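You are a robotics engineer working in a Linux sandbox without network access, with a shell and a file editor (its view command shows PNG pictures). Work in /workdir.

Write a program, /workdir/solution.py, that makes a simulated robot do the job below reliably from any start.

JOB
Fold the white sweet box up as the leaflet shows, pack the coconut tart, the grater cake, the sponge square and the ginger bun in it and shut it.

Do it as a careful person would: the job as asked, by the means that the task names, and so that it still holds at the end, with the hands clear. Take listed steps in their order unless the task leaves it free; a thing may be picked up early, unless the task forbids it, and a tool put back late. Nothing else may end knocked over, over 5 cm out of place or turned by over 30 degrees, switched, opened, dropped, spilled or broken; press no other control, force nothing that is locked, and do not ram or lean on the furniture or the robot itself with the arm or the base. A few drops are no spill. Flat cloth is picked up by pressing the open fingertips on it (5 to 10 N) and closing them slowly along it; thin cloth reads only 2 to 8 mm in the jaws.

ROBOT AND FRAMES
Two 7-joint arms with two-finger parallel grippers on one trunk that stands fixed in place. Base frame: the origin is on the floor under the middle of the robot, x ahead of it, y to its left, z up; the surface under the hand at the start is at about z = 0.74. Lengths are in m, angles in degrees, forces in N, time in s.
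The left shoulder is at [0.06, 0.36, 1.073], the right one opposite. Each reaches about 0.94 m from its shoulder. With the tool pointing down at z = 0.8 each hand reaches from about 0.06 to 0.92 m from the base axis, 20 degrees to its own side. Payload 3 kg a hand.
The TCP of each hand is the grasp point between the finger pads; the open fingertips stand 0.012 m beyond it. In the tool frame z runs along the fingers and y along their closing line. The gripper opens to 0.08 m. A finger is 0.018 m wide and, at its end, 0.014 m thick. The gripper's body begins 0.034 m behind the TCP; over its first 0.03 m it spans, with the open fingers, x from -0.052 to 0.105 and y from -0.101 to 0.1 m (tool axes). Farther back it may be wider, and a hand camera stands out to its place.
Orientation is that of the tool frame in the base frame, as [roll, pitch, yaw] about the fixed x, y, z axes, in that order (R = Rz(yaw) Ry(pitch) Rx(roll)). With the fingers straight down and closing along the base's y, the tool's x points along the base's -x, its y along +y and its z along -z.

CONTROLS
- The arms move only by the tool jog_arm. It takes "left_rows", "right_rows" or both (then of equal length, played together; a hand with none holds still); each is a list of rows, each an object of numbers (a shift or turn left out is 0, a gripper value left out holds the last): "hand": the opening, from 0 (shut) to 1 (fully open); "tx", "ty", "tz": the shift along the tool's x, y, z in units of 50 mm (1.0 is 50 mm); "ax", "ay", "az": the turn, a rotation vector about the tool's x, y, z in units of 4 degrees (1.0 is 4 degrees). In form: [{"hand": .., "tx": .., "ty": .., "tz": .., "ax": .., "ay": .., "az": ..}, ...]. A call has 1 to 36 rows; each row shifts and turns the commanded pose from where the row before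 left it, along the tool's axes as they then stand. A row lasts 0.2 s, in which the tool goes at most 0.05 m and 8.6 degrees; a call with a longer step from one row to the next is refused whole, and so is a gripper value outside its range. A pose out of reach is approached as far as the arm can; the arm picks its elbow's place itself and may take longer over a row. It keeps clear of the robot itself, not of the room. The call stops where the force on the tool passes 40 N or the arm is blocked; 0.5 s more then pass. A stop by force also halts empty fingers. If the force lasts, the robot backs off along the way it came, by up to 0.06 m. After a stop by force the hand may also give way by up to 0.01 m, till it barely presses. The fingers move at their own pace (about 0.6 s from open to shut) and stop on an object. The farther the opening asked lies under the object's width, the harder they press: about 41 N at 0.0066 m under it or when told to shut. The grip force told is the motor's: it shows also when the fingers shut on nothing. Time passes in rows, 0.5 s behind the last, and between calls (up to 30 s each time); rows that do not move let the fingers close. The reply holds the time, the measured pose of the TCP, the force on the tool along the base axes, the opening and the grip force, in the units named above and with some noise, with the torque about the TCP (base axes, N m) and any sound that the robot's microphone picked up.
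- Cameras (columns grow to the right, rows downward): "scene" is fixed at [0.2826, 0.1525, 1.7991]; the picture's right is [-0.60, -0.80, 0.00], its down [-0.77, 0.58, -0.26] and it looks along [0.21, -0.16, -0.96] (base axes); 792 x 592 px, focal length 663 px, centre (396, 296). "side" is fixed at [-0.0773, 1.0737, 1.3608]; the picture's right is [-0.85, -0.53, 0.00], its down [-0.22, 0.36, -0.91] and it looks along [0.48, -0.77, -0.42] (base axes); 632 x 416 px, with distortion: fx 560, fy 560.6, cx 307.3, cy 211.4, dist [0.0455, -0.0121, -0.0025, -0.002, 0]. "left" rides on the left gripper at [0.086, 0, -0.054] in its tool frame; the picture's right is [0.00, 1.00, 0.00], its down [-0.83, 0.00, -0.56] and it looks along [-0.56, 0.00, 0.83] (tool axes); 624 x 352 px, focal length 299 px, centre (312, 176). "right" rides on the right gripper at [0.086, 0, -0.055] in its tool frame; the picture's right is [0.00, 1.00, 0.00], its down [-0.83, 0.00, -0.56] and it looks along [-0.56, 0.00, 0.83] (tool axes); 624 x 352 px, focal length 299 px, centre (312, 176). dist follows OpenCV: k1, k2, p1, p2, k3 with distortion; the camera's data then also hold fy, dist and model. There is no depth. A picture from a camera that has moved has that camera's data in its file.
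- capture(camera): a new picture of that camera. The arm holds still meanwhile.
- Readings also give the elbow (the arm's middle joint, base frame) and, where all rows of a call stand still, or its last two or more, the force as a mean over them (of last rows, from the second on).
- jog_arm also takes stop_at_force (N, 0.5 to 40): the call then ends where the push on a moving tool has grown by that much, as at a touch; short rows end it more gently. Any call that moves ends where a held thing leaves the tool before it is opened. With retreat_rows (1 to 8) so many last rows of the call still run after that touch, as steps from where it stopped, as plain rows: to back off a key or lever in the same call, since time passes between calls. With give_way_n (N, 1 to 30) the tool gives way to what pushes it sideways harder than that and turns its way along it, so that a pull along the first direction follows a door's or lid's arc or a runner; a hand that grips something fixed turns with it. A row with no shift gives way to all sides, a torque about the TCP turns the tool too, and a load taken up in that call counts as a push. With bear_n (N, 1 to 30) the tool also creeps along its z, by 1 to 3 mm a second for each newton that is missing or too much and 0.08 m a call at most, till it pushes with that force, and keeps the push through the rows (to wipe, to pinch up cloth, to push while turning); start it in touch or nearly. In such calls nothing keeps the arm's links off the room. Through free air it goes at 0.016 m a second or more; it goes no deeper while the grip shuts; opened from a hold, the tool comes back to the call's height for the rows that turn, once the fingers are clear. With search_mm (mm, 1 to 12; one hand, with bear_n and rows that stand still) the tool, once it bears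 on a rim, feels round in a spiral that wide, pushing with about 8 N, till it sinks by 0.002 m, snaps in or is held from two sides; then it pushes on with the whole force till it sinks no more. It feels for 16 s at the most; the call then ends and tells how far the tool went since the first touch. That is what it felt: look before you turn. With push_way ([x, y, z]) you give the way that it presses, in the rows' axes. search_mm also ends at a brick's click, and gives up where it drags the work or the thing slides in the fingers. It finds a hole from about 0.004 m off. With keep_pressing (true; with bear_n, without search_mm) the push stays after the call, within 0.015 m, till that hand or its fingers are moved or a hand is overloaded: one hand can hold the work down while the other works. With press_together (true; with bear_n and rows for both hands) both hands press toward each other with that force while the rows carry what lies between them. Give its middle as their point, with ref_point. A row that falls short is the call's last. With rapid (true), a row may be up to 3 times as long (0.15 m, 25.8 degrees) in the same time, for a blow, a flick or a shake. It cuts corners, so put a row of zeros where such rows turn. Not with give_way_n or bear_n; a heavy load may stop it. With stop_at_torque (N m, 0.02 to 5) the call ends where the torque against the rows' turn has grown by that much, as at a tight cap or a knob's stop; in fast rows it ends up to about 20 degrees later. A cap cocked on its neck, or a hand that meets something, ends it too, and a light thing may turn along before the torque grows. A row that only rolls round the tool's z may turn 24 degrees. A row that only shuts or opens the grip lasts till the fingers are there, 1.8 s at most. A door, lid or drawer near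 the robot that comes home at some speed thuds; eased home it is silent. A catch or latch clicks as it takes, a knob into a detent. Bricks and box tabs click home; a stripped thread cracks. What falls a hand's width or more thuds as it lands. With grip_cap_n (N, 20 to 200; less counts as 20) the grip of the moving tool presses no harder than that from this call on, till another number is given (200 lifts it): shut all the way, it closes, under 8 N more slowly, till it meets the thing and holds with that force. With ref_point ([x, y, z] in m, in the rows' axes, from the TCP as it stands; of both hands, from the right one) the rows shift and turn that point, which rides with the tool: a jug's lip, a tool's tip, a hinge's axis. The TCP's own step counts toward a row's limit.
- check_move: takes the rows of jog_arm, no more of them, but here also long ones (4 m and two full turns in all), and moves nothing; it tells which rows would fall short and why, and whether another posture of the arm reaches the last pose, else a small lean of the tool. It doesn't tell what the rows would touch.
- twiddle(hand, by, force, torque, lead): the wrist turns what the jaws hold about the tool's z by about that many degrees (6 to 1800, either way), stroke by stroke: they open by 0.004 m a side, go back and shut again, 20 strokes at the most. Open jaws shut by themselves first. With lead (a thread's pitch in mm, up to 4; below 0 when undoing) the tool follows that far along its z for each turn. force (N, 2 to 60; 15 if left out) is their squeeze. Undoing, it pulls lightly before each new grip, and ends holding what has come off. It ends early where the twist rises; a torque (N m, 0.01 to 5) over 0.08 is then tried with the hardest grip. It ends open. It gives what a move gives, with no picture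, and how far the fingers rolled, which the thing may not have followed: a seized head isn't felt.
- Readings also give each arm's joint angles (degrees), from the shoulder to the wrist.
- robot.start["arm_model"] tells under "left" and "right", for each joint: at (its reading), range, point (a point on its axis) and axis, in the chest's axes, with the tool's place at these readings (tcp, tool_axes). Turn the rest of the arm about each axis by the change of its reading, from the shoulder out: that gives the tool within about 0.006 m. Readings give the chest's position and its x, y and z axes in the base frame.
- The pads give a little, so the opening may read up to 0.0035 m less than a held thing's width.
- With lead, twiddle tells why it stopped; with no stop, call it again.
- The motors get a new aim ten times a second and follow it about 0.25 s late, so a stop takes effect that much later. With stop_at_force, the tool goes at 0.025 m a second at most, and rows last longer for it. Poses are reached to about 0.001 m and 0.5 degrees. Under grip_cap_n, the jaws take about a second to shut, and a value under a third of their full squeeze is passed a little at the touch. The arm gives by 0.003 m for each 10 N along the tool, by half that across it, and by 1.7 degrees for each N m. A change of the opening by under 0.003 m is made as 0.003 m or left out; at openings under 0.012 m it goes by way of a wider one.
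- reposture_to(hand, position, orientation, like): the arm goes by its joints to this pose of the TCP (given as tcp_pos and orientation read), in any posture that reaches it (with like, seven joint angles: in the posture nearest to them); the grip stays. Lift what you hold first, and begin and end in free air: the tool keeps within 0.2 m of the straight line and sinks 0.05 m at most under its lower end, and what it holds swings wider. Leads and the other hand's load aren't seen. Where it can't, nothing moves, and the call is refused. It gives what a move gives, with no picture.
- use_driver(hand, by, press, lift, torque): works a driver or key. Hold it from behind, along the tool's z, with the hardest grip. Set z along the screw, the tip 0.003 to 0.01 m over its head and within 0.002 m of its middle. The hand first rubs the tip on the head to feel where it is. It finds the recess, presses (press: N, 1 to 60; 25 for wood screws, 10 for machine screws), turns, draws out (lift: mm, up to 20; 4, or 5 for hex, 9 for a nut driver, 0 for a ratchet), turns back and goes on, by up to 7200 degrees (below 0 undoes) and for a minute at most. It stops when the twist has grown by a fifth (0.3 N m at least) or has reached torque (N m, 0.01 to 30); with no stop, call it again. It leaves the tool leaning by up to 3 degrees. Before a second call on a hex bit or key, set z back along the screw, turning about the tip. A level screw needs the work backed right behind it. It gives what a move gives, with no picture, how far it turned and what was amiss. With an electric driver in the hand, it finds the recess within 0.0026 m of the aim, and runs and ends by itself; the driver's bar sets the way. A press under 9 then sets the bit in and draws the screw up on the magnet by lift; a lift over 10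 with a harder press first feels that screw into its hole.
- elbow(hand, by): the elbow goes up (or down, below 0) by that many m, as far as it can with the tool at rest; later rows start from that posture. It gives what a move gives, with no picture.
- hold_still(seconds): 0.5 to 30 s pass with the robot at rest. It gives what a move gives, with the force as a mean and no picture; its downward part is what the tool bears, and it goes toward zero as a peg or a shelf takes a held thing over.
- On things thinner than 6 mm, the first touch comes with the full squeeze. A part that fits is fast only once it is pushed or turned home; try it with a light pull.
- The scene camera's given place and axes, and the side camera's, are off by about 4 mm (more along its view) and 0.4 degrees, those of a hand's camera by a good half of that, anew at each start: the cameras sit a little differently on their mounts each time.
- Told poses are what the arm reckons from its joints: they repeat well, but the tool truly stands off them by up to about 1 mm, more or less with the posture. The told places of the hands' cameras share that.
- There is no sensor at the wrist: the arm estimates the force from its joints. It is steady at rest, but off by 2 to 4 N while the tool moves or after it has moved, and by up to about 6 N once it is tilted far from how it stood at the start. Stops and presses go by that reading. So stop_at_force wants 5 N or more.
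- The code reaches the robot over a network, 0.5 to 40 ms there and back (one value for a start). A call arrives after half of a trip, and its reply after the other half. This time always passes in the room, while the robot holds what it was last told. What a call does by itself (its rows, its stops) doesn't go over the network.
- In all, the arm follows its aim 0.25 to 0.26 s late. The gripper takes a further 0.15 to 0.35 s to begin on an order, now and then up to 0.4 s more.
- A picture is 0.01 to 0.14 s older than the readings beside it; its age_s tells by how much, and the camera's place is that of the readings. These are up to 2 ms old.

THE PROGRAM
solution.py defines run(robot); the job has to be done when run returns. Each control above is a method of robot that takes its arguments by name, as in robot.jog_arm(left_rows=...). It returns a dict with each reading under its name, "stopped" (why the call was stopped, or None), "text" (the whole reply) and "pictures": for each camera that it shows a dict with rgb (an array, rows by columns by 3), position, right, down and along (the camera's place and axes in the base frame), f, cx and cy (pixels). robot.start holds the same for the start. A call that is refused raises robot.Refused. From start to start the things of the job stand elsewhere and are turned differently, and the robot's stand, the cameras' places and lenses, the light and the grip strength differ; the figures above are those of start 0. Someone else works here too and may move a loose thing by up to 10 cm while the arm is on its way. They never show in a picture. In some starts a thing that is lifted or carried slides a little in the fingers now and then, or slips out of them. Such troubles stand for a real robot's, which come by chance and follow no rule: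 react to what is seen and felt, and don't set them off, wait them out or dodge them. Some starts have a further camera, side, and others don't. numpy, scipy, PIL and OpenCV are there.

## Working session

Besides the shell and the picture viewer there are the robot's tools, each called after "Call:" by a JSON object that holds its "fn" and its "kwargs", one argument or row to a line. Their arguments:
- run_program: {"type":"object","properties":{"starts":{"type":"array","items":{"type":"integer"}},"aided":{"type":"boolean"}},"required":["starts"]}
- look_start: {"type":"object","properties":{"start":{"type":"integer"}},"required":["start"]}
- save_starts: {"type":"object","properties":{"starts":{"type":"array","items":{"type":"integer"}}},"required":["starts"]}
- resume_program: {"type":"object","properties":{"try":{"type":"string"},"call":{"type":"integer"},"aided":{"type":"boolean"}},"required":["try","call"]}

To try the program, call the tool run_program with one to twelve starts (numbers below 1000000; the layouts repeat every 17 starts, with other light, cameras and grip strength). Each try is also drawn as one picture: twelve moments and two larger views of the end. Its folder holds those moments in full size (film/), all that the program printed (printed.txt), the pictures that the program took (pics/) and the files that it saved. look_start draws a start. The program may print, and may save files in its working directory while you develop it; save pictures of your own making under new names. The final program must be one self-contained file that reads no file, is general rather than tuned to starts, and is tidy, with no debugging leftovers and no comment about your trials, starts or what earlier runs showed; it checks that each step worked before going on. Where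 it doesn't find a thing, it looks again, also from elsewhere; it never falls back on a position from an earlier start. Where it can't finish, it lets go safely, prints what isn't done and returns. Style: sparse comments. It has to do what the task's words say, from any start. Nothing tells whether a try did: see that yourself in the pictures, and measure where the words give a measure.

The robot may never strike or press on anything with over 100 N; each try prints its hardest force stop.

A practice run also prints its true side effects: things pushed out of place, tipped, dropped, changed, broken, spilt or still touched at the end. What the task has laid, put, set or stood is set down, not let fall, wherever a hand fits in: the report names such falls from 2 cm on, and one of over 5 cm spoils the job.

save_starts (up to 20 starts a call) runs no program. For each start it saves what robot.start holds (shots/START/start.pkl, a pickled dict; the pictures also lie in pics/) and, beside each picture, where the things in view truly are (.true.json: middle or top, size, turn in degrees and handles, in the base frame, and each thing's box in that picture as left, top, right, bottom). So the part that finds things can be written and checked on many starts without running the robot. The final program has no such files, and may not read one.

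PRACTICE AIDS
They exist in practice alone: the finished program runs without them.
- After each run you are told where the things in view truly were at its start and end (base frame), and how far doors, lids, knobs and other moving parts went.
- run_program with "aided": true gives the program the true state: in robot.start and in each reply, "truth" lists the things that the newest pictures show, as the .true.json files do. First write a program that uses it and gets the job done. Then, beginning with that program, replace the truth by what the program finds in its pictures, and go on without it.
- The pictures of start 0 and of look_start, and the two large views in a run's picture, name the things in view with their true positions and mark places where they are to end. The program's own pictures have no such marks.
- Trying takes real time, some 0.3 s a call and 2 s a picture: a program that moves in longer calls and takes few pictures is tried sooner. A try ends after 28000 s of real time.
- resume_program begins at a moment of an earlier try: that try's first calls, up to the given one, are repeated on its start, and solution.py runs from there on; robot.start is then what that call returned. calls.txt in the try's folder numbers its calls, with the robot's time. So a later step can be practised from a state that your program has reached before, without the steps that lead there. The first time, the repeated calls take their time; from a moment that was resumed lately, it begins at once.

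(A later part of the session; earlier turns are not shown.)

```bash
cd /workdir; ls; cat mk.sh; wc -l src/*.py; cat src/e_run.py; cat src/t_all.py; cat src/dbg.py
```

```text
dev
lg.sh
mk.sh
pics
res.sh
runs
shots
solution.py
src
src_v1
start0
sum.sh
world.pkl
x.sh
#!/bin/sh
cd /workdir/src; if [ "$1" = final ]; then cat a_core.py b_box.py c_sight.py d_steps.py e_run.py; else cat a_core.py b_box.py c_sight.py d_steps.py dbg.py $1.py; fi > ../solution.py
   465 src/a_core.py
    83 src/b_box.py
   401 src/c_sight.py
    38 src/cal.py
    46 src/cal2.py
    51 src/chain.py
     6 src/cr.py
  1040 src/d_steps.py
    79 src/dbg.py
     4 src/e_run.py
     6 src/ed.py
    21 src/es.py
    11 src/inj.py
    49 src/off.py
    15 src/plan_pic.py
    37 src/sim.py
    10 src/sv.py
    17 src/t_all.py
     9 src/t_survey.py
    19 src/t_x.py
    26 src/t_x_grip.py
    14 src/vl.py
    16 src/vs.py
  2463 total


def run(robot):
    Job(robot).work()
class Halt(Exception): pass
def halt(*a,**k): raise Halt
TRIES=1
RESUME=None
def run(robot):
    b=Bot(robot); b.note(robot.start)
    if RESUME:
        import base64
        n,blob=RESUME; st,aim,*_=pickle.loads(base64.b64decode(blob)); b.n=n
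        for k,v in st.items(): setattr(b,k,v)
        if b.holder:
            h=b.holder; p,R=b.aim[h]; b.aim[h]=aim[h]
        prep(b)
    if TRIES==1: b.withdraw=lambda: None
    with suppress(Halt): b.work()
    log('END t=%.0f pics %d'%(b.last['t'],b.pics))
def prep(b): pass

import pickle,time,copy
np.set_printoptions(suppress=True, precision=1, linewidth=200)
LOG=open('log.txt','w')
def log(*a): print(*a,file=LOG,flush=True)
SHORT={'right side':'RS','left side':'LS','right back ear':'RB','left back ear':'LB','right front ear':'RF','left front ear':'LF','front wall':'FW','wall top':'WT','inner wall':'IW','back wall':'BW','lid':'LID','lid flap':'FL','right lid wing':'RW','left lid wing':'LW'}
MINE={'far side':'RS','near side':'LS','far back ear':'RB','near back ear':'LB','far front ear':'RF','near front ear':'LF','front':'FW','top':'WT','inner':'IW','back':'BW','lid':'LID','flap':'FL','far wing':'RW','near wing':'LW'}
KEEP=('casts','spot','angles','doubt','fix','trust','things','top','sweets','table','done','packed','holder','clicks','grasp','worked')
CHEAT=False; PEEK=()
class Debug:
    truth={}; seen=set(); n=0; pics=0
    def note(s,rep):
        if rep.get('truth'):
            s.seen=set()
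            for t in rep['truth']: s.truth[t['name']]=t; s.seen.add(t['name'])
    def call(s,name,**kw):
        try: rep=super().call(name,**kw)
        except Trouble as t: s.n+=1; log(s.n,'REFUSED',t); raise
        s.n+=1; s.note(rep)
        extra=[l for l in rep['text'].split('\n') if l.strip() and not l.startswith(('t:','left_','right_','chest','stopped','left joints','right joints','picture','stops so far'))]
        if name=='capture': extra=[]; s.rep=rep; s.pics+=1
        if extra or rep['stopped']: log(s.n,name,'TEXT',extra,'STOP',rep['stopped'])
        if name=='reposture_to':
            d=np.abs(s.joints(kw['hand'])-kw['like']).max()
            if d>8: log(s.n,'repost',kw['hand'],s.joints(kw['hand']),V(*kw['like']))
        return rep
    def state(s): return copy.deepcopy({k:getattr(s,k) for k in KEEP if hasattr(s,k)})
    def view(s,camera):
        v=super().view(camera); v.n=s.n
        pic=dict(s.rep['pictures'][camera]); pic['rgb']=cv2.imencode('.png',pic['rgb'])[1]
        pickle.dump(({k:x for k,x in s.last.items() if k not in ('pictures','text','truth')},camera,pic),open(f'v{s.n}.pkl','wb'))
        return v
    def true_angles(s): return {m:s.truth[k]['now'] for m,c in MINE.items() for k in ['white sweet box '+{v:k for k,v in SHORT.items()}[c]] if k in s.seen}
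    def true_frame(s):
        B=s.truth['white sweet box']; x,y=np.array(B['centre'][:2])*1000; yaw=B['yaw']; ys=[]
        for a,b_,off in (('left side','right side',0),('front wall','back wall',-90)):
            a,b_='white sweet box '+a,'white sweet box '+b_
            if a in s.seen and b_ in s.seen:
                d=np.array(s.truth[b_]['pivot'])-s.truth[a]['pivot']; ys.append(np.degrees(np.arctan2(d[1],d[0]))+off)
        return V(x,y,np.mean([yaw]+[q for q in ys if abs(q-yaw)<1]))
    def fit(s,views,*a,**k):
        s.used=views; s.share=super().fit(views,*a,**k); return s.share
    def errs(s,loose=()):
        T=s.true_angles()
        e='' if 'white sweet box' not in s.seen else s.spot-s.true_frame()
        return f"sh{s.share:.2f} {s.spot.round()} err{e} "+' '.join(f"{MINE[c]}={a:.0f}"+(f"({T[c]:.0f})" if c in T else '')+(f"~{s.spread[c]:.1f}" if c in loose else '') for c,a in s.angles.items() if c in loose or abs(a-T.get(c,a))>4)
    def look(s,*hands,loose=(),views=None):
        st=s.state(); t=time.process_time(); views=views or s.views(*hands)
        pickle.dump((st,[v.n for v in views],loose,s.true_angles(),s.true_frame() if 'white sweet box' in s.seen else None),open(f'look{s.n}.pkl','wb'))
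        try: d=super().look(*hands,loose=loose,views=views)
        except Trouble:
            log(s.n,'LOOK FAILED',s.errs(loose)); d=0
            if not CHEAT: raise
        log(s.n,'look',''.join(v.camera[0] for v in views),'d%.0f'%d,s.errs(loose),'%.1fs'%(time.process_time()-t))
        if CHEAT:
            for k,a in s.true_angles().items():
                if abs(a-s.angles[k])>9: log('  CHEAT',k); s.angles[k]=a
            if 'white sweet box' in s.seen and np.abs((s.spot-s.true_frame())*(1,1,2)).max()>4: log('  CHEAT spot'); s.spot=s.true_frame(); d=0
        return d
    def st(s,tag,*hs):
        if tag in PEEK: s.cap('scene')
        B=s.truth.get('white sweet box')
        bx='' if B is None else f"box{s.axes.T@(np.array(B['centre'])*1000-s.origin)} {B['yaw']-s.spot[2]:.0f} t{B['tilt']}"
        log(s.n,tag,*[f"{h[0]}{s.local(s.true(h,s.measured(h)))[0].round()} e{s.lag(h)} w{s.width(h):.1f}/{s.last[h+'_grip_force']:.0f}" for h in hs],' '.join(f"{SHORT[k[16:]]}{'' if k in s.seen else '?'}={t['now']:.{int(abs(t['now'])<4)}f}" for k,t in s.truth.items() if 'now' in t and abs(t['now'])>.3),bx)
    def hold_down(s,*a,**k):
        if not s.holder: super().hold_down(*a,**k)
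    def cap(s,c): return s.call('capture',camera=c)['pictures'][c]
    def start(s,plan,busy=False):
        log(s.n,'plan',plan.hand[0],plan.key,'room %.0f'%plan.room)
        return super().start(plan,busy)
    def sweet_error(s,name):
        p,y=s.sweets[name]; T=s.truth.get(name)
        return (name,s.local((p,np.eye(3)))[0])+((p[:2]-1000*V(*T['centre'][:2]),round((y-T['yaw']+45)%90-45),T['centre'][2],T.get('tilt')) if name in s.seen else ())
    def once(s,step,*args):
        pickle.dump((s.state(),s.aim,{k:x for k,x in s.last.items() if k not in ('pictures','text','truth')}),open(f'state{s.n}.pkl','wb')); super().once(step,*args)
    def make_room(s,*a):
        if s.holder: return
        t=time.process_time(); super().make_room(*a); log(s.n,'make_room',a[1],'%.1fs'%(time.process_time()-t))
class Bot(Debug,Job): pass
```

```bash
cd /workdir; cat src/a_core.py src/b_box.py
```

```text
"""Fold the sweet box, pack the four sweets and shut it.

Lengths are in mm, angles in degrees. Poses are (point, axes) pairs in the work frame: its origin is
on the table under the middle of the box's base, u runs across the blank, v toward the lid.
"""
from contextlib import suppress

import cv2
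import numpy as np
from scipy.linalg import block_diag, cholesky
from scipy.spatial.transform import Rotation

HANDS = ('left', 'right')
CAMERAS = ('scene', *HANDS)
OTHER = {'left': 'right', 'right': 'left'}
SHORT_OF_IT = 'a pose was out of reach'


class Trouble(Exception):
    """A step did not go as planned."""


def V(*a):
    return np.array(a, float)


def sind(a):
    return np.sin(np.radians(a))


def cosd(a):
    return np.cos(np.radians(a))


def spin(axis, a):
    """The turn about a unit axis, by one angle or by each of many."""
    K, a = np.cross(np.eye(3), axis), np.asarray(a, float)[..., None, None]
    return np.eye(3) + sind(a) * K + (1 - cosd(a)) * (K @ K)


def Rx(a):
    return spin((1, 0, 0), a)


def Ry(a):
    return spin((0, 1, 0), a)


def Rz(a):
    return spin((0, 0, 1), a)


def span(a, b, step):
    """Even steps from a to b, without a."""
    return np.linspace(a, b, int(np.ceil(abs(b - a) / step)) + 1)[1:]


def tool(yaw, lean=0.0, roll=0.0):
    """Fingers down, closing along yaw + 90; the hand leans toward yaw, then rolls about the fingers."""
    return Rz(yaw) @ Ry(lean) @ np.diag([-1.0, 1.0, -1.0]) @ Rz(roll)


def at(point, offset, R):
    """The pose that puts the tool's point `offset` on `point`."""
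    return V(*point) - R @ V(*offset), R


def moved(pose, du=0.0, dv=0.0, dz=0.0):
    return pose[0] + V(du, dv, dz), pose[1]


def about(pose, point, R):
    return V(*point) + R @ (pose[0] - V(*point)), R @ pose[1]


def between(a, b, n):
    turn = Rotation.from_matrix(a[1].T @ b[1]).as_rotvec()
    return [(a[0] + (b[0] - a[0]) * t, a[1] @ Rotation.from_rotvec(turn * t).as_matrix())
            for t in np.arange(1, n + 1) / n]


def pieces(a, b, step, turn):
    angle = np.degrees(Rotation.from_matrix(a[1].T @ b[1]).magnitude())
    return max(1, int(np.ceil(max(np.linalg.norm(b[0] - a[0]) / step, angle / turn) - 1e-6)))


# ---------------------------------------------------------------- arm model (the left arm mirrors the right)

LINKS = [(0, 0, 0), (0, 0, -90), (0, 316, 90), (82.5, 0, 90), (-82.5, 384, -90), (0, 0, 90), (88, 0, 90)]
SIGN = V(1, 1, 1, -1, 1, -1, 1)
ZERO = V(0, 0, 0, 0, 0, 180, 45)
LOW = V(-164, -99, -164, 6, -164, -33, -209)
HIGH = V(164, 99, 164, 174, 164, 179, 119)
SHOULDER = V(60, -360, 1073)
MIRROR = {'left': V(1, -1, 1), 'right': V(1, 1, 1)}
FLANGE = np.block([[Rz(135), V(0, 0, 207)[:, None]], [V(0, 0, 0, 1)]])
PARK = V(-35, -5, 0, 125, 0, 55, -35)
CAPSULES = [(1, (0, 0, -70), (0, 0, 70), 62), (1, (0, 0, 0), (0, -190, 0), 60), (2, (0, 0, -120), (0, 0, -70), 58),
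            (2, (0, 0, -70), (82, 55, 0), 56), (3, (0, 0, -58), (0, 0, 58), 56), (3, (0, 0, 55), (-82, 75, 0), 56),
            (4, (0, 0, -300), (0, 0, -220), 57), (4, (0, 15, -215), (0, 55, -150), 50),
            (4, (0, 70, -150), (0, 90, -20), 34), (4, (0, 45, 0), (0, 82, 0), 50), (5, (0, 0, -10), (0, 0, 15), 50),
            (5, (20, 0, 10), (88, 0, 5), 48), (5, (88, -25, 0), (88, 45, 0), 47), (6, (0, 0, 50), (0, 0, 75), 46),
            (6, (30, 30, 82), (58, 58, 82), 27), (7, (0, -75, -95), (0, 75, -95), 32),
            (7, (0, -78, -58), (0, 78, -58), 26), (7, (88, 0, -55), (30, 0, -88), 20),
            (7, (-38, 0, -58), (-38, 0, -75), 22), (7, (0, -40, -3), (0, 40, -3), 15)]
BALLS = np.array([(link, *(V(*a) + (V(*b) - a) * t), 1, r) for link, a, b, r in CAPSULES
                  for t in np.linspace(0, 1, int(np.linalg.norm(V(*b) - a) / (0.8 * r)) + 2)])
BALL_LINK, BALL_R = BALLS[:, 0].astype(int), BALLS[:, 5]


def frames(q):
    t = np.radians(q * SIGN + ZERO)
    T = np.eye(4)
    T[:3, 3] = SHOULDER
    out = []
    for i, (a, d, twist) in enumerate(LINKS):
        c, s, ca, sa = np.cos(t[..., i]), np.sin(t[..., i]), cosd(twist), sind(twist)
        o = 0 * c
        A = np.stack([c, -s, o, o + a, s * ca, c * ca, o - sa, o - d * sa,
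                      s * sa, c * sa, o + ca, o + d * ca, o, o, o, o + 1], -1)
        T = T @ A.reshape(*c.shape, 4, 4)
        out.append(T)
    return np.stack(out + [T @ FLANGE], -3)


def mirrored(hand, pose):
    m = MIRROR[hand]
    return pose[0] * m, pose[1] * np.outer(m, m)


def tool_pose(hand, q):
    T = frames(q)[7]
    return mirrored(hand, (T[:3, 3], T[:3, :3]))


def screws(hand, q):
    """For each joint, the turn w and shift v for one degree: a point p of the hand goes by w x p + v."""
    F, m = frames(q)[:7], MIRROR[hand]
    w = np.radians(F[:, :3, 2] * SIGN[:, None] * m * m.prod())
    return np.hstack([w, np.cross(F[:, :3, 3] * m, w)])


def follow(hand, q, pose, rounds):
    """Least joint change from each posture in q to the pose, and how far each ends from it."""
    p, R = mirrored(hand, pose)
    for _ in range(rounds):
        F = frames(q)
        axes, tcp = F[:, :7, :3, 2] * SIGN[:, None], F[:, 7:, :3, 3]
        miss = np.hstack([(p - tcp[:, 0]) / 200,
                          Rotation.from_matrix(R @ F[:, 7, :3, :3].transpose(0, 2, 1)).as_rotvec()])
        J = np.concatenate([np.cross(axes, tcp - F[:, :7, :3, 3]) / 200, axes], 2)
        dq = (J @ np.linalg.solve(J.transpose(0, 2, 1) @ J + 1e-4 * np.eye(6), miss[..., None]))[..., 0]
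        dq *= np.minimum(1, 0.4 / (np.abs(dq).max(1, keepdims=True) + 1e-9))
        q = np.clip(q + np.degrees(dq), LOW, HIGH)
    return q, 200 * np.linalg.norm(miss, axis=1)


def balls(hand, q):
    F = frames(np.asarray(q, float))[..., BALL_LINK, :3, :]
    return np.einsum('...ij,...j->...i', F, BALLS[:, 1:5]) * MIRROR[hand]


def arm_gap(A, B):
    """Least distance between two arms, each given by its balls."""
    d = (A * A).sum(-1)[..., :, None] + (B * B).sum(-1)[..., None, :] - 2 * A @ np.swapaxes(B, -1, -2)
    return (np.sqrt(np.maximum(d, 0)) - BALL_R[:, None] - BALL_R).min((-1, -2))


def block_gap(P, blocks):
    """Distance from each point to the nearest of some blocks (centre, axes, half sizes)."""
    gap = np.full(P.shape[:-1], 1e3)
    for centre, axes, half in blocks:
        d = np.abs((P - centre) @ axes) - half
        gap = np.minimum(gap, np.linalg.norm(np.maximum(d, 0), axis=-1) + np.minimum(d.max(-1), 0))
    return gap


def solid_gap(P, blocks):
    """Least distance from an arm to some blocks and to the robot's columns."""
    foot = np.stack([P[..., 0] - SHOULDER[0], np.abs(P[..., 1]) + SHOULDER[1],
                     np.maximum(P[..., 2] - SHOULDER[2], 0)], -1)
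    column = np.where(BALL_LINK >= 4, np.linalg.norm(foot, axis=-1) - 145, 1e3)
    return (np.minimum(column, block_gap(P, blocks)) - BALL_R).min(-1)


class Plan:
    """One way for a hand to go through a list of poses; room is the least margin on the way."""

    def __init__(self, hand, key, poses, path, body, room, cost):
        self.hand, self.key, self.poses, self.path, self.body = hand, key, poses, path, body
        self.room, self.cost = room, cost


class Arms:
    """Moves the two arms in the work frame."""

    def __init__(self, robot):
        self.robot, self.last = robot, robot.start
        self.table, self.spot = 740.0, V(0, 0, 0)
        self.things, self.clicks = {}, 0
        self.barred, self.begun = {h: [] for h in HANDS}, dict.fromkeys(HANDS, PARK)
        self.fix = {camera: np.zeros(13) for camera in CAMERAS}
        self.aim = {h: self.measured(h) for h in HANDS}

    @property
    def origin(self):
        return V(*self.spot[:2], self.table)

    @property
    def axes(self):
        return Rz(self.spot[2])

    def blocks(self, but=()):
        """What stands on the table."""
        return [block for name, block in self.things.items() if name not in but]

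    def measured(self, hand):
        axes = Rotation.from_euler('xyz', self.last[hand + '_orientation'], degrees=True).as_matrix()
        return 1000 * V(*self.last[hand + '_tcp_pos']), axes

    def joints(self, hand):
        return V(*self.last[hand + '_joint angles'])

    def width(self, hand):
        return 1000 * self.last[hand + '_width']

    def force(self, hand):
        return self.axes.T @ V(*self.last[hand + '_ft_force'])

    def world(self, pose):
        return self.origin + self.axes @ pose[0], self.axes @ pose[1]

    def local(self, pose):
        return self.axes.T @ (pose[0] - self.origin), self.axes.T @ pose[1]

    def true(self, hand, pose, sign=1, q=None):
        """Where the tool truly is at a pose that the arm tells; with sign -1, the other way round."""
        w, v = np.split(sign * self.fix[hand][6:] @ screws(hand, self.joints(hand) if q is None else q), 2)
        return pose[0] + np.cross(w, pose[0]) + v, Rotation.from_rotvec(w).as_matrix() @ pose[1]

    def pose(self, hand):
        return self.local(self.true(hand, self.aim[hand]))

    def lag(self, hand):
        """How far the tool is pushed off its aim."""
        return self.axes.T @ (self.measured(hand)[0] - self.aim[hand][0])

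    def height(self, hand):
        return (self.pose(hand)[0] + self.lag(hand))[2]

    def call(self, name, **arguments):
        try:
            reply = getattr(self.robot, name)(**arguments)
        except self.robot.Refused as refusal:
            raise Trouble(f'{name} was refused: {refusal}') from None
        self.last = {**self.last, **reply}
        self.clicks += sum(line.count('click') for line in reply['text'].splitlines() if line.startswith('heard'))
        return reply

    def wait(self, seconds):
        self.call('hold_still', seconds=seconds)

    def move(self, ways, step=40, turn=7, widths=None):
        """Take each hand through its list of poses; a stop for a lost hold is left to the next check of the grip."""
        ways, widths = {h: [self.true(h, self.world(p), -1) for p in way] for h, way in ways.items()}, widths or {}
        for _ in range(5):
            path, fault = self.split(ways, step, turn), None
            while path and not fault:
                fault = self.jog(path[:36], widths)
                path = path if fault else path[36:]
            if not fault:
                return
            if 'left the tool' not in fault and fault != SHORT_OF_IT:
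                break
            ways = {h: [poses[h] for poses in self.remainder(path)] for h in ways}
            widths = {h: width for h, width in widths.items() if not width or abs(self.width(h) - width) > 3}
        for hand in ways if fault == SHORT_OF_IT else ():
            self.barred[hand].append(self.begun[hand])
        raise Trouble(fault)

    def split(self, ways, step, turn):
        """Short straight pieces that the hands go through together."""
        ways, path = {h: [self.aim[h], *way] for h, way in ways.items()}, []
        for i in range(1, max(map(len, ways.values()))):
            legs = [(way[min(i - 1, len(way) - 1)], way[min(i, len(way) - 1)]) for way in ways.values()]
            n = max(pieces(*leg, step, turn) for leg in legs)
            path += [dict(zip(ways, poses)) for poses in zip(*[between(*leg, n) for leg in legs])]
        return path

    def remainder(self, path):
        """What is left of a path from where the hands have stopped."""
        left = [sum(pieces(self.aim[h], pose, 0.1, 0.1) for h, pose in poses.items()) for poses in path[:36]]
        return path[min(int(np.argmin(left)) + 1, len(path) - 1):]

    def jog(self, path, widths):
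        rows = {h + '_rows': [] for h in path[0]}
        for poses in path:
            for h, (p, R) in poses.items():
                p0, R0 = self.aim[h]
                row = np.r_[R0.T @ (p - p0) / 50, Rotation.from_matrix(R0.T @ R).as_rotvec(degrees=True) / 4]
                row = dict(zip(('tx', 'ty', 'tz', 'ax', 'ay', 'az'), map(float, row)))
                rows[h + '_rows'].append({**row, 'hand': float(widths[h]) / 80} if h in widths else row)
                self.aim[h] = p, R
        try:
            reply = self.call('jog_arm', **rows)
            fault = reply['stopped'] or ('out of reach' in reply['text'] and SHORT_OF_IT)
        except Trouble as trouble:
            fault = str(trouble)
        if fault:
            self.aim.update({h: self.measured(h) for h in path[0]})
        return fault

    def go(self, hand, *poses, width=None, **pace):
        self.move({hand: poses}, widths=None if width is None else {hand: width}, **pace)

    def shift(self, hand, du=0.0, dv=0.0, dz=0.0, **pace):
        self.go(hand, moved(self.pose(hand), du, dv, dz), **pace)

    def grip(self, hand, width):
        self.go(hand, self.pose(hand), width=width)

    def plans(self, hand, variants, near=()):
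        """All workable postures for each variant, a list of poses under some key; earlier ones are preferred."""
        found, blocks = [], self.blocks(but=('tray', 'lid', *near))
        for rank, (key, poses) in enumerate(variants.items()):
            way = [self.world(p) for p in poses]
            x, y, _ = way[0][0] * MIRROR[hand] - SHOULDER
            seeds = [(np.degrees(np.arctan2(y, x)) - 0.7 * swivel, 35, swivel, 100, 0, 50, roll)
                     for swivel in (-75, -50, -25, 0, 25, 50, 75) for roll in (-160, -45, 70)]
            q, miss = follow(hand, np.vstack([seeds, self.joints(hand)]), way[0], 22)
            q = q[miss < 1]
            for posture in self.barred[hand]:
                q = q[np.abs(q - posture).max(1) > 15]
            q = q[np.unique(np.round(q / 8), axis=0, return_index=True)[1]]
            if not len(q):
                continue
            path, worst = [q], np.zeros(len(q))
            for a, b in zip(way, way[1:]):
                for pose in between(a, b, pieces(a, b, 70, 20)):
                    q, miss = follow(hand, q, pose, 4)
                    path.append(q)
                    worst = np.maximum(worst, miss)
            path = np.stack(path, 1)
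            body = balls(hand, path)
            slack = np.minimum(np.minimum(path - LOW, HIGH - path).min(-1), path[..., 3] - 28)
            low = (body[..., 2] - BALL_R)[..., BALL_LINK < 7].min(-1) - self.table - 50
            room = np.minimum.reduce([4 * (slack - 2), low, 2 * solid_gap(body, blocks)]).min(1)
            change = np.abs(path[:, 0] - self.joints(hand)) @ V(1, 1, 1, 1, 1, 1, 0.4)
            cost = (min(2, 12 / len(variants)) * rank + 0.03 * change + 0.04 * np.abs(path[:, 0, [2, 4]]).sum(1)
                    + 0.5 * np.maximum(0, 50 - path[..., 3].min(1)))
            found += [Plan(hand, key, poses, *f) for f, w in zip(zip(path, body, room, cost), worst) if w < 1]
        return sorted((p for p in found if p.room > 0), key=lambda p: -self.merit(p.room, p.cost))

    @staticmethod
    def merit(room, cost):
        return min(room, 40) - cost

    def choose(self, variants, hands=HANDS, busy=False, near=()):
        """The best plan for a job of one hand; with busy, the other hand has to stay where it is."""
        found = []
        for hand in hands:
            there = balls(OTHER[hand], self.joints(OTHER[hand]) if busy else PARK)
            for plan in self.plans(hand, variants, near):
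                plan.room = min(plan.room, arm_gap(plan.body, there).min() - 10)
                found += [plan] * int(plan.room > 0)
        if not found:
            raise Trouble('no posture reaches the work')
        return max(found, key=lambda p: self.merit(p.room, p.cost))

    def choose_pair(self, hand, own, *others, together=False):
        """The best plans for one hand that holds the work and for each job of the other hand meanwhile."""
        holds = self.plans(hand, own)
        jobs = [self.plans(OTHER[hand], variants) for variants in others if holds]
        best, top = None, -np.inf
        for hold in holds:
            if self.merit(hold.room, hold.cost) <= top:
                break
            works = [self.partner(hold, plans, together) for plans in jobs]
            room = min([hold.room] + [room for room, _ in works])
            merit = self.merit(room, hold.cost + np.mean([work.cost for _, work in works])) if room > 0 else -np.inf
            if merit > top:
                best, top = (room, [hold] + [work for _, work in works]), merit
        if best is None:
            raise Trouble('no two postures reach the work together')
        for plan in best[1]:
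            plan.room = best[0]
        return best[1]

    def partner(self, hold, plans, together):
        """Which of the plans goes best with the other hand's, and the room that they leave."""
        def moments(plan):
            return plan.body[np.linspace(0, len(plan.body) - 1, 5).round().astype(int)]

        best, top = (0, None), -np.inf
        for plan in plans:
            if self.merit(plan.room, plan.cost) <= top:
                break
            gap = arm_gap(moments(plan), moments(hold)) if together else arm_gap(plan.body, hold.body[-1])
            room = min(plan.room, gap.min() - 10)
            if room > 0 and self.merit(room, plan.cost) > top:
                best, top = (room, plan), self.merit(room, plan.cost)
        return best

    def route(self, hand, goal):
        """Postures to pass on the way to goal, and the least clearance."""
        start, other = self.joints(hand), balls(OTHER[hand], self.joints(OTHER[hand]))
        t = np.linspace(0, 1, 13)[:, None]

        def offset(q, dy, dz):
            p, R = tool_pose(hand, q)
            return follow(hand, q[None], (p + V(0, -dy, dz) * MIRROR[hand], R), 8)[0][0]

        def clearance(way):
            P = balls(hand, np.vstack([a + (b - a) * t for a, b in zip(way, way[1:])]))
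            gaps = arm_gap(P, other) - 10, solid_gap(P, self.blocks())
            return min(g.min() + max(0, 25 - min(g[0], g[-1])) for g in gaps)

        ways = [[], [offset((start + goal) / 2, 0, 100)], [offset(start, 0, 120), offset(goal, 0, 120)],
                [offset(start, 150, 30), offset(goal, 150, 30)], [PARK],
                [offset(start, 0, 150), PARK, offset(goal, 0, 150)], [offset(start, 150, 80), PARK, offset(goal, 150, 80)]]
        rated = [(way + [goal], clearance([start] + way + [goal])) for way in ways]
        return max(rated, key=lambda r: min(r[1], 20) - len(r[0]))

    def travel(self, hand, goal, pose=None):
        """Go through free air to a posture, and to the pose that goes with it."""
        way, clearance = self.route(hand, goal)
        if clearance < 0:
            raise Trouble('no clear way for the arm')
        for q in way:
            start = self.joints(hand)
            n = int(np.abs((q - start) * V(1, 1, 1, 1, 1, 1, 0.3)).max() // 70) + 1
            for k in range(1, n + 1):
                like = start + (q - start) * k / n
                last = pose and q is goal and k == n
                p, R = self.true(hand, self.world(pose), -1, like) if last else tool_pose(hand, like)
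                try:
                    reply = self.call('reposture_to', hand=hand, position=(p / 1000).tolist(), like=like.tolist(),
                                      orientation=Rotation.from_matrix(R).as_euler('xyz', degrees=True).tolist())
                finally:
                    self.aim[hand] = self.measured(hand)
                if reply['stopped']:
                    raise Trouble(reply['stopped'])
                self.aim[hand] = p, R

    def park(self, hand):
        if np.abs(self.joints(hand) - PARK).max() > 5:
            self.travel(hand, PARK)

    def park_both(self):
        for hand in sorted(HANDS, key=lambda hand: -self.route(hand, PARK)[1]):
            self.park(hand)

    def start(self, plan, busy=False):
        """Bring the hand to the plan's first pose, with the other hand out of its way unless that is busy."""
        other = OTHER[plan.hand]
        if not busy and (arm_gap(plan.body, balls(other, self.joints(other))).min() < 60
                         or self.route(plan.hand, plan.path[0])[1] < 20):
            self.park(other)
        self.begun[plan.hand] = plan.path[0]
        try:
            self.travel(plan.hand, plan.path[0], plan.poses[0])
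        except Trouble:
            self.barred[plan.hand].append(plan.path[0])
            raise
        return plan.hand


# ---------------------------------------------------------------- the blank

def both(half):
    """An outline that is the same on either side of the v axis."""
    return half + [(-u, v) for u, v in half[::-1]]


WING = [(77, 142), (85, 144.5), (92, 149.5), (100, 157.5), (110, 172.5), (117.3, 187.5), (117.3, 276), (77, 291.5)]
TAB = [(28, -188), (29, -190.7), (59, -190.7), (60, -188)]
# name: (parent, a point of its crease, the way it runs from there, outline on the flat blank)
PANELS = {'base': (None, None, None, both([(81.5, -86.5), (81.5, 86.5)])),
          'front': ('base', (0, -86.5), -90, both([(82, -135.5), (82, -86.5)])),
          'top': ('front', (0, -135.5), -90, both([(78, -141.5), (78, -135.5)])),
          'inner': ('top', (0, -141.5), -90, both(TAB + [(75, -188), (78, -141.5)])),
          'back': ('base', (0, 86.5), 90, both([(81, 86.5), (81, 135.5)])),
          'lid': ('back', (0, 135.5), 90, both([(77, 135.5), (77, 298)])),
          'flap': ('lid', (0, 298), 90, both([(72, 298), (60, 338)]))}
SIDES = {1: 'far', -1: 'near'}
ENDS = {1: 'back', -1: 'front'}
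PANELS.update({
    f'{side} {part}': (parent, (s * point[0], point[1]), way, [(s * u, v) for u, v in outline])
    for s, side in SIDES.items() for part, parent, point, way, outline in (
        ('side', 'base', (81.5, 0), 90 - 90 * s, [(81.5, -83), (130, -83), (130, 84), (81.5, 84)]),
        ('back ear', side + ' side', (0, 84), 90, [(84, 84), (128, 84), (128, 120), (118, 140), (84, 140)]),
        ('front ear', side + ' side', (0, -83), -90, [(84, -142), (118, -142), (128, -122), (128, -83), (84, -83)]),
        ('wing', 'lid', (77, 0), 90 - 90 * s, WING))})
CREASES = list(PANELS)[1:]
LEAST = V(*[-25 if 'ear' in name.split() else 0 for name in CREASES])
LID = ('back', 'lid', 'flap', 'far wing', 'near wing')
SLABS = {name: np.array([(u, v, z) for z in (0, 3) for u, v in panel[3]], float) for name, panel in PANELS.items()}


def folded(name, angles):
    """The transform that takes a panel from its place on the flat blank to its place at these crease angles."""
    parent, point, way, _ = PANELS[name]
    if parent is None:
        return np.eye(4)
    return folded(parent, angles) @ hinge(V(*point, 1.5), spin((sind(way), -cosd(way), 0), angles.get(name, 0)))


def hinge(point, R):
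    T = np.zeros(R.shape[:-2] + (4, 4))
    T[..., :3, :3], T[..., :3, 3], T[..., 3, 3] = R, point - R @ point, 1
    return T


def riding(name, angles, pose):
    """Where a pose that is given on the flat blank ends up when it rides on a panel."""
    T = folded(name, angles)
    return T[:3, 3] + T[:3, :3] @ pose[0], T[:3, :3] @ pose[1]


def spot_on(name, angles, u, v, z):
    return riding(name, angles, (V(u, v, z), np.eye(3)))[0]


def corners(angles):
    """The corners of each panel in the work frame."""
    return {name: SLABS[name] @ T[:3, :3].T + T[:3, 3] for name in PANELS for T in [folded(name, angles)]}


def rim_points():
    """Points along the edges of both faces of each panel, with what tells the edge's outward side."""
    rows = []
    for k, (name, panel) in enumerate(PANELS.items()):
        outline = np.array(panel[3], float)
        for a, b in zip(outline, np.roll(outline, -1, 0)):
            n = int(np.linalg.norm(b - a) / 7)
            for t in (np.arange(n) + 0.5) / max(n, 1):
                p = a + (b - a) * t
                rows += [(k, [(*p, z, 1), (*(p + (b - a) / n / 4), z, 1), (*p, 3 - z, 1), (*outline.mean(0), 1.5, 1)])
                         for z in (0, 3)]
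    return np.array([k for k, _ in rows]), np.array([points for _, points in rows])


RIM_PANEL, RIM = rim_points()


def astride(u, v, way, roll):
    """On the flat blank: the jaws on the card's faces with their tips at (u, v), reaching in from `way`."""
    return at((u, v, 1.5), (0, 0, 12), tool(way, 90, roll))
```

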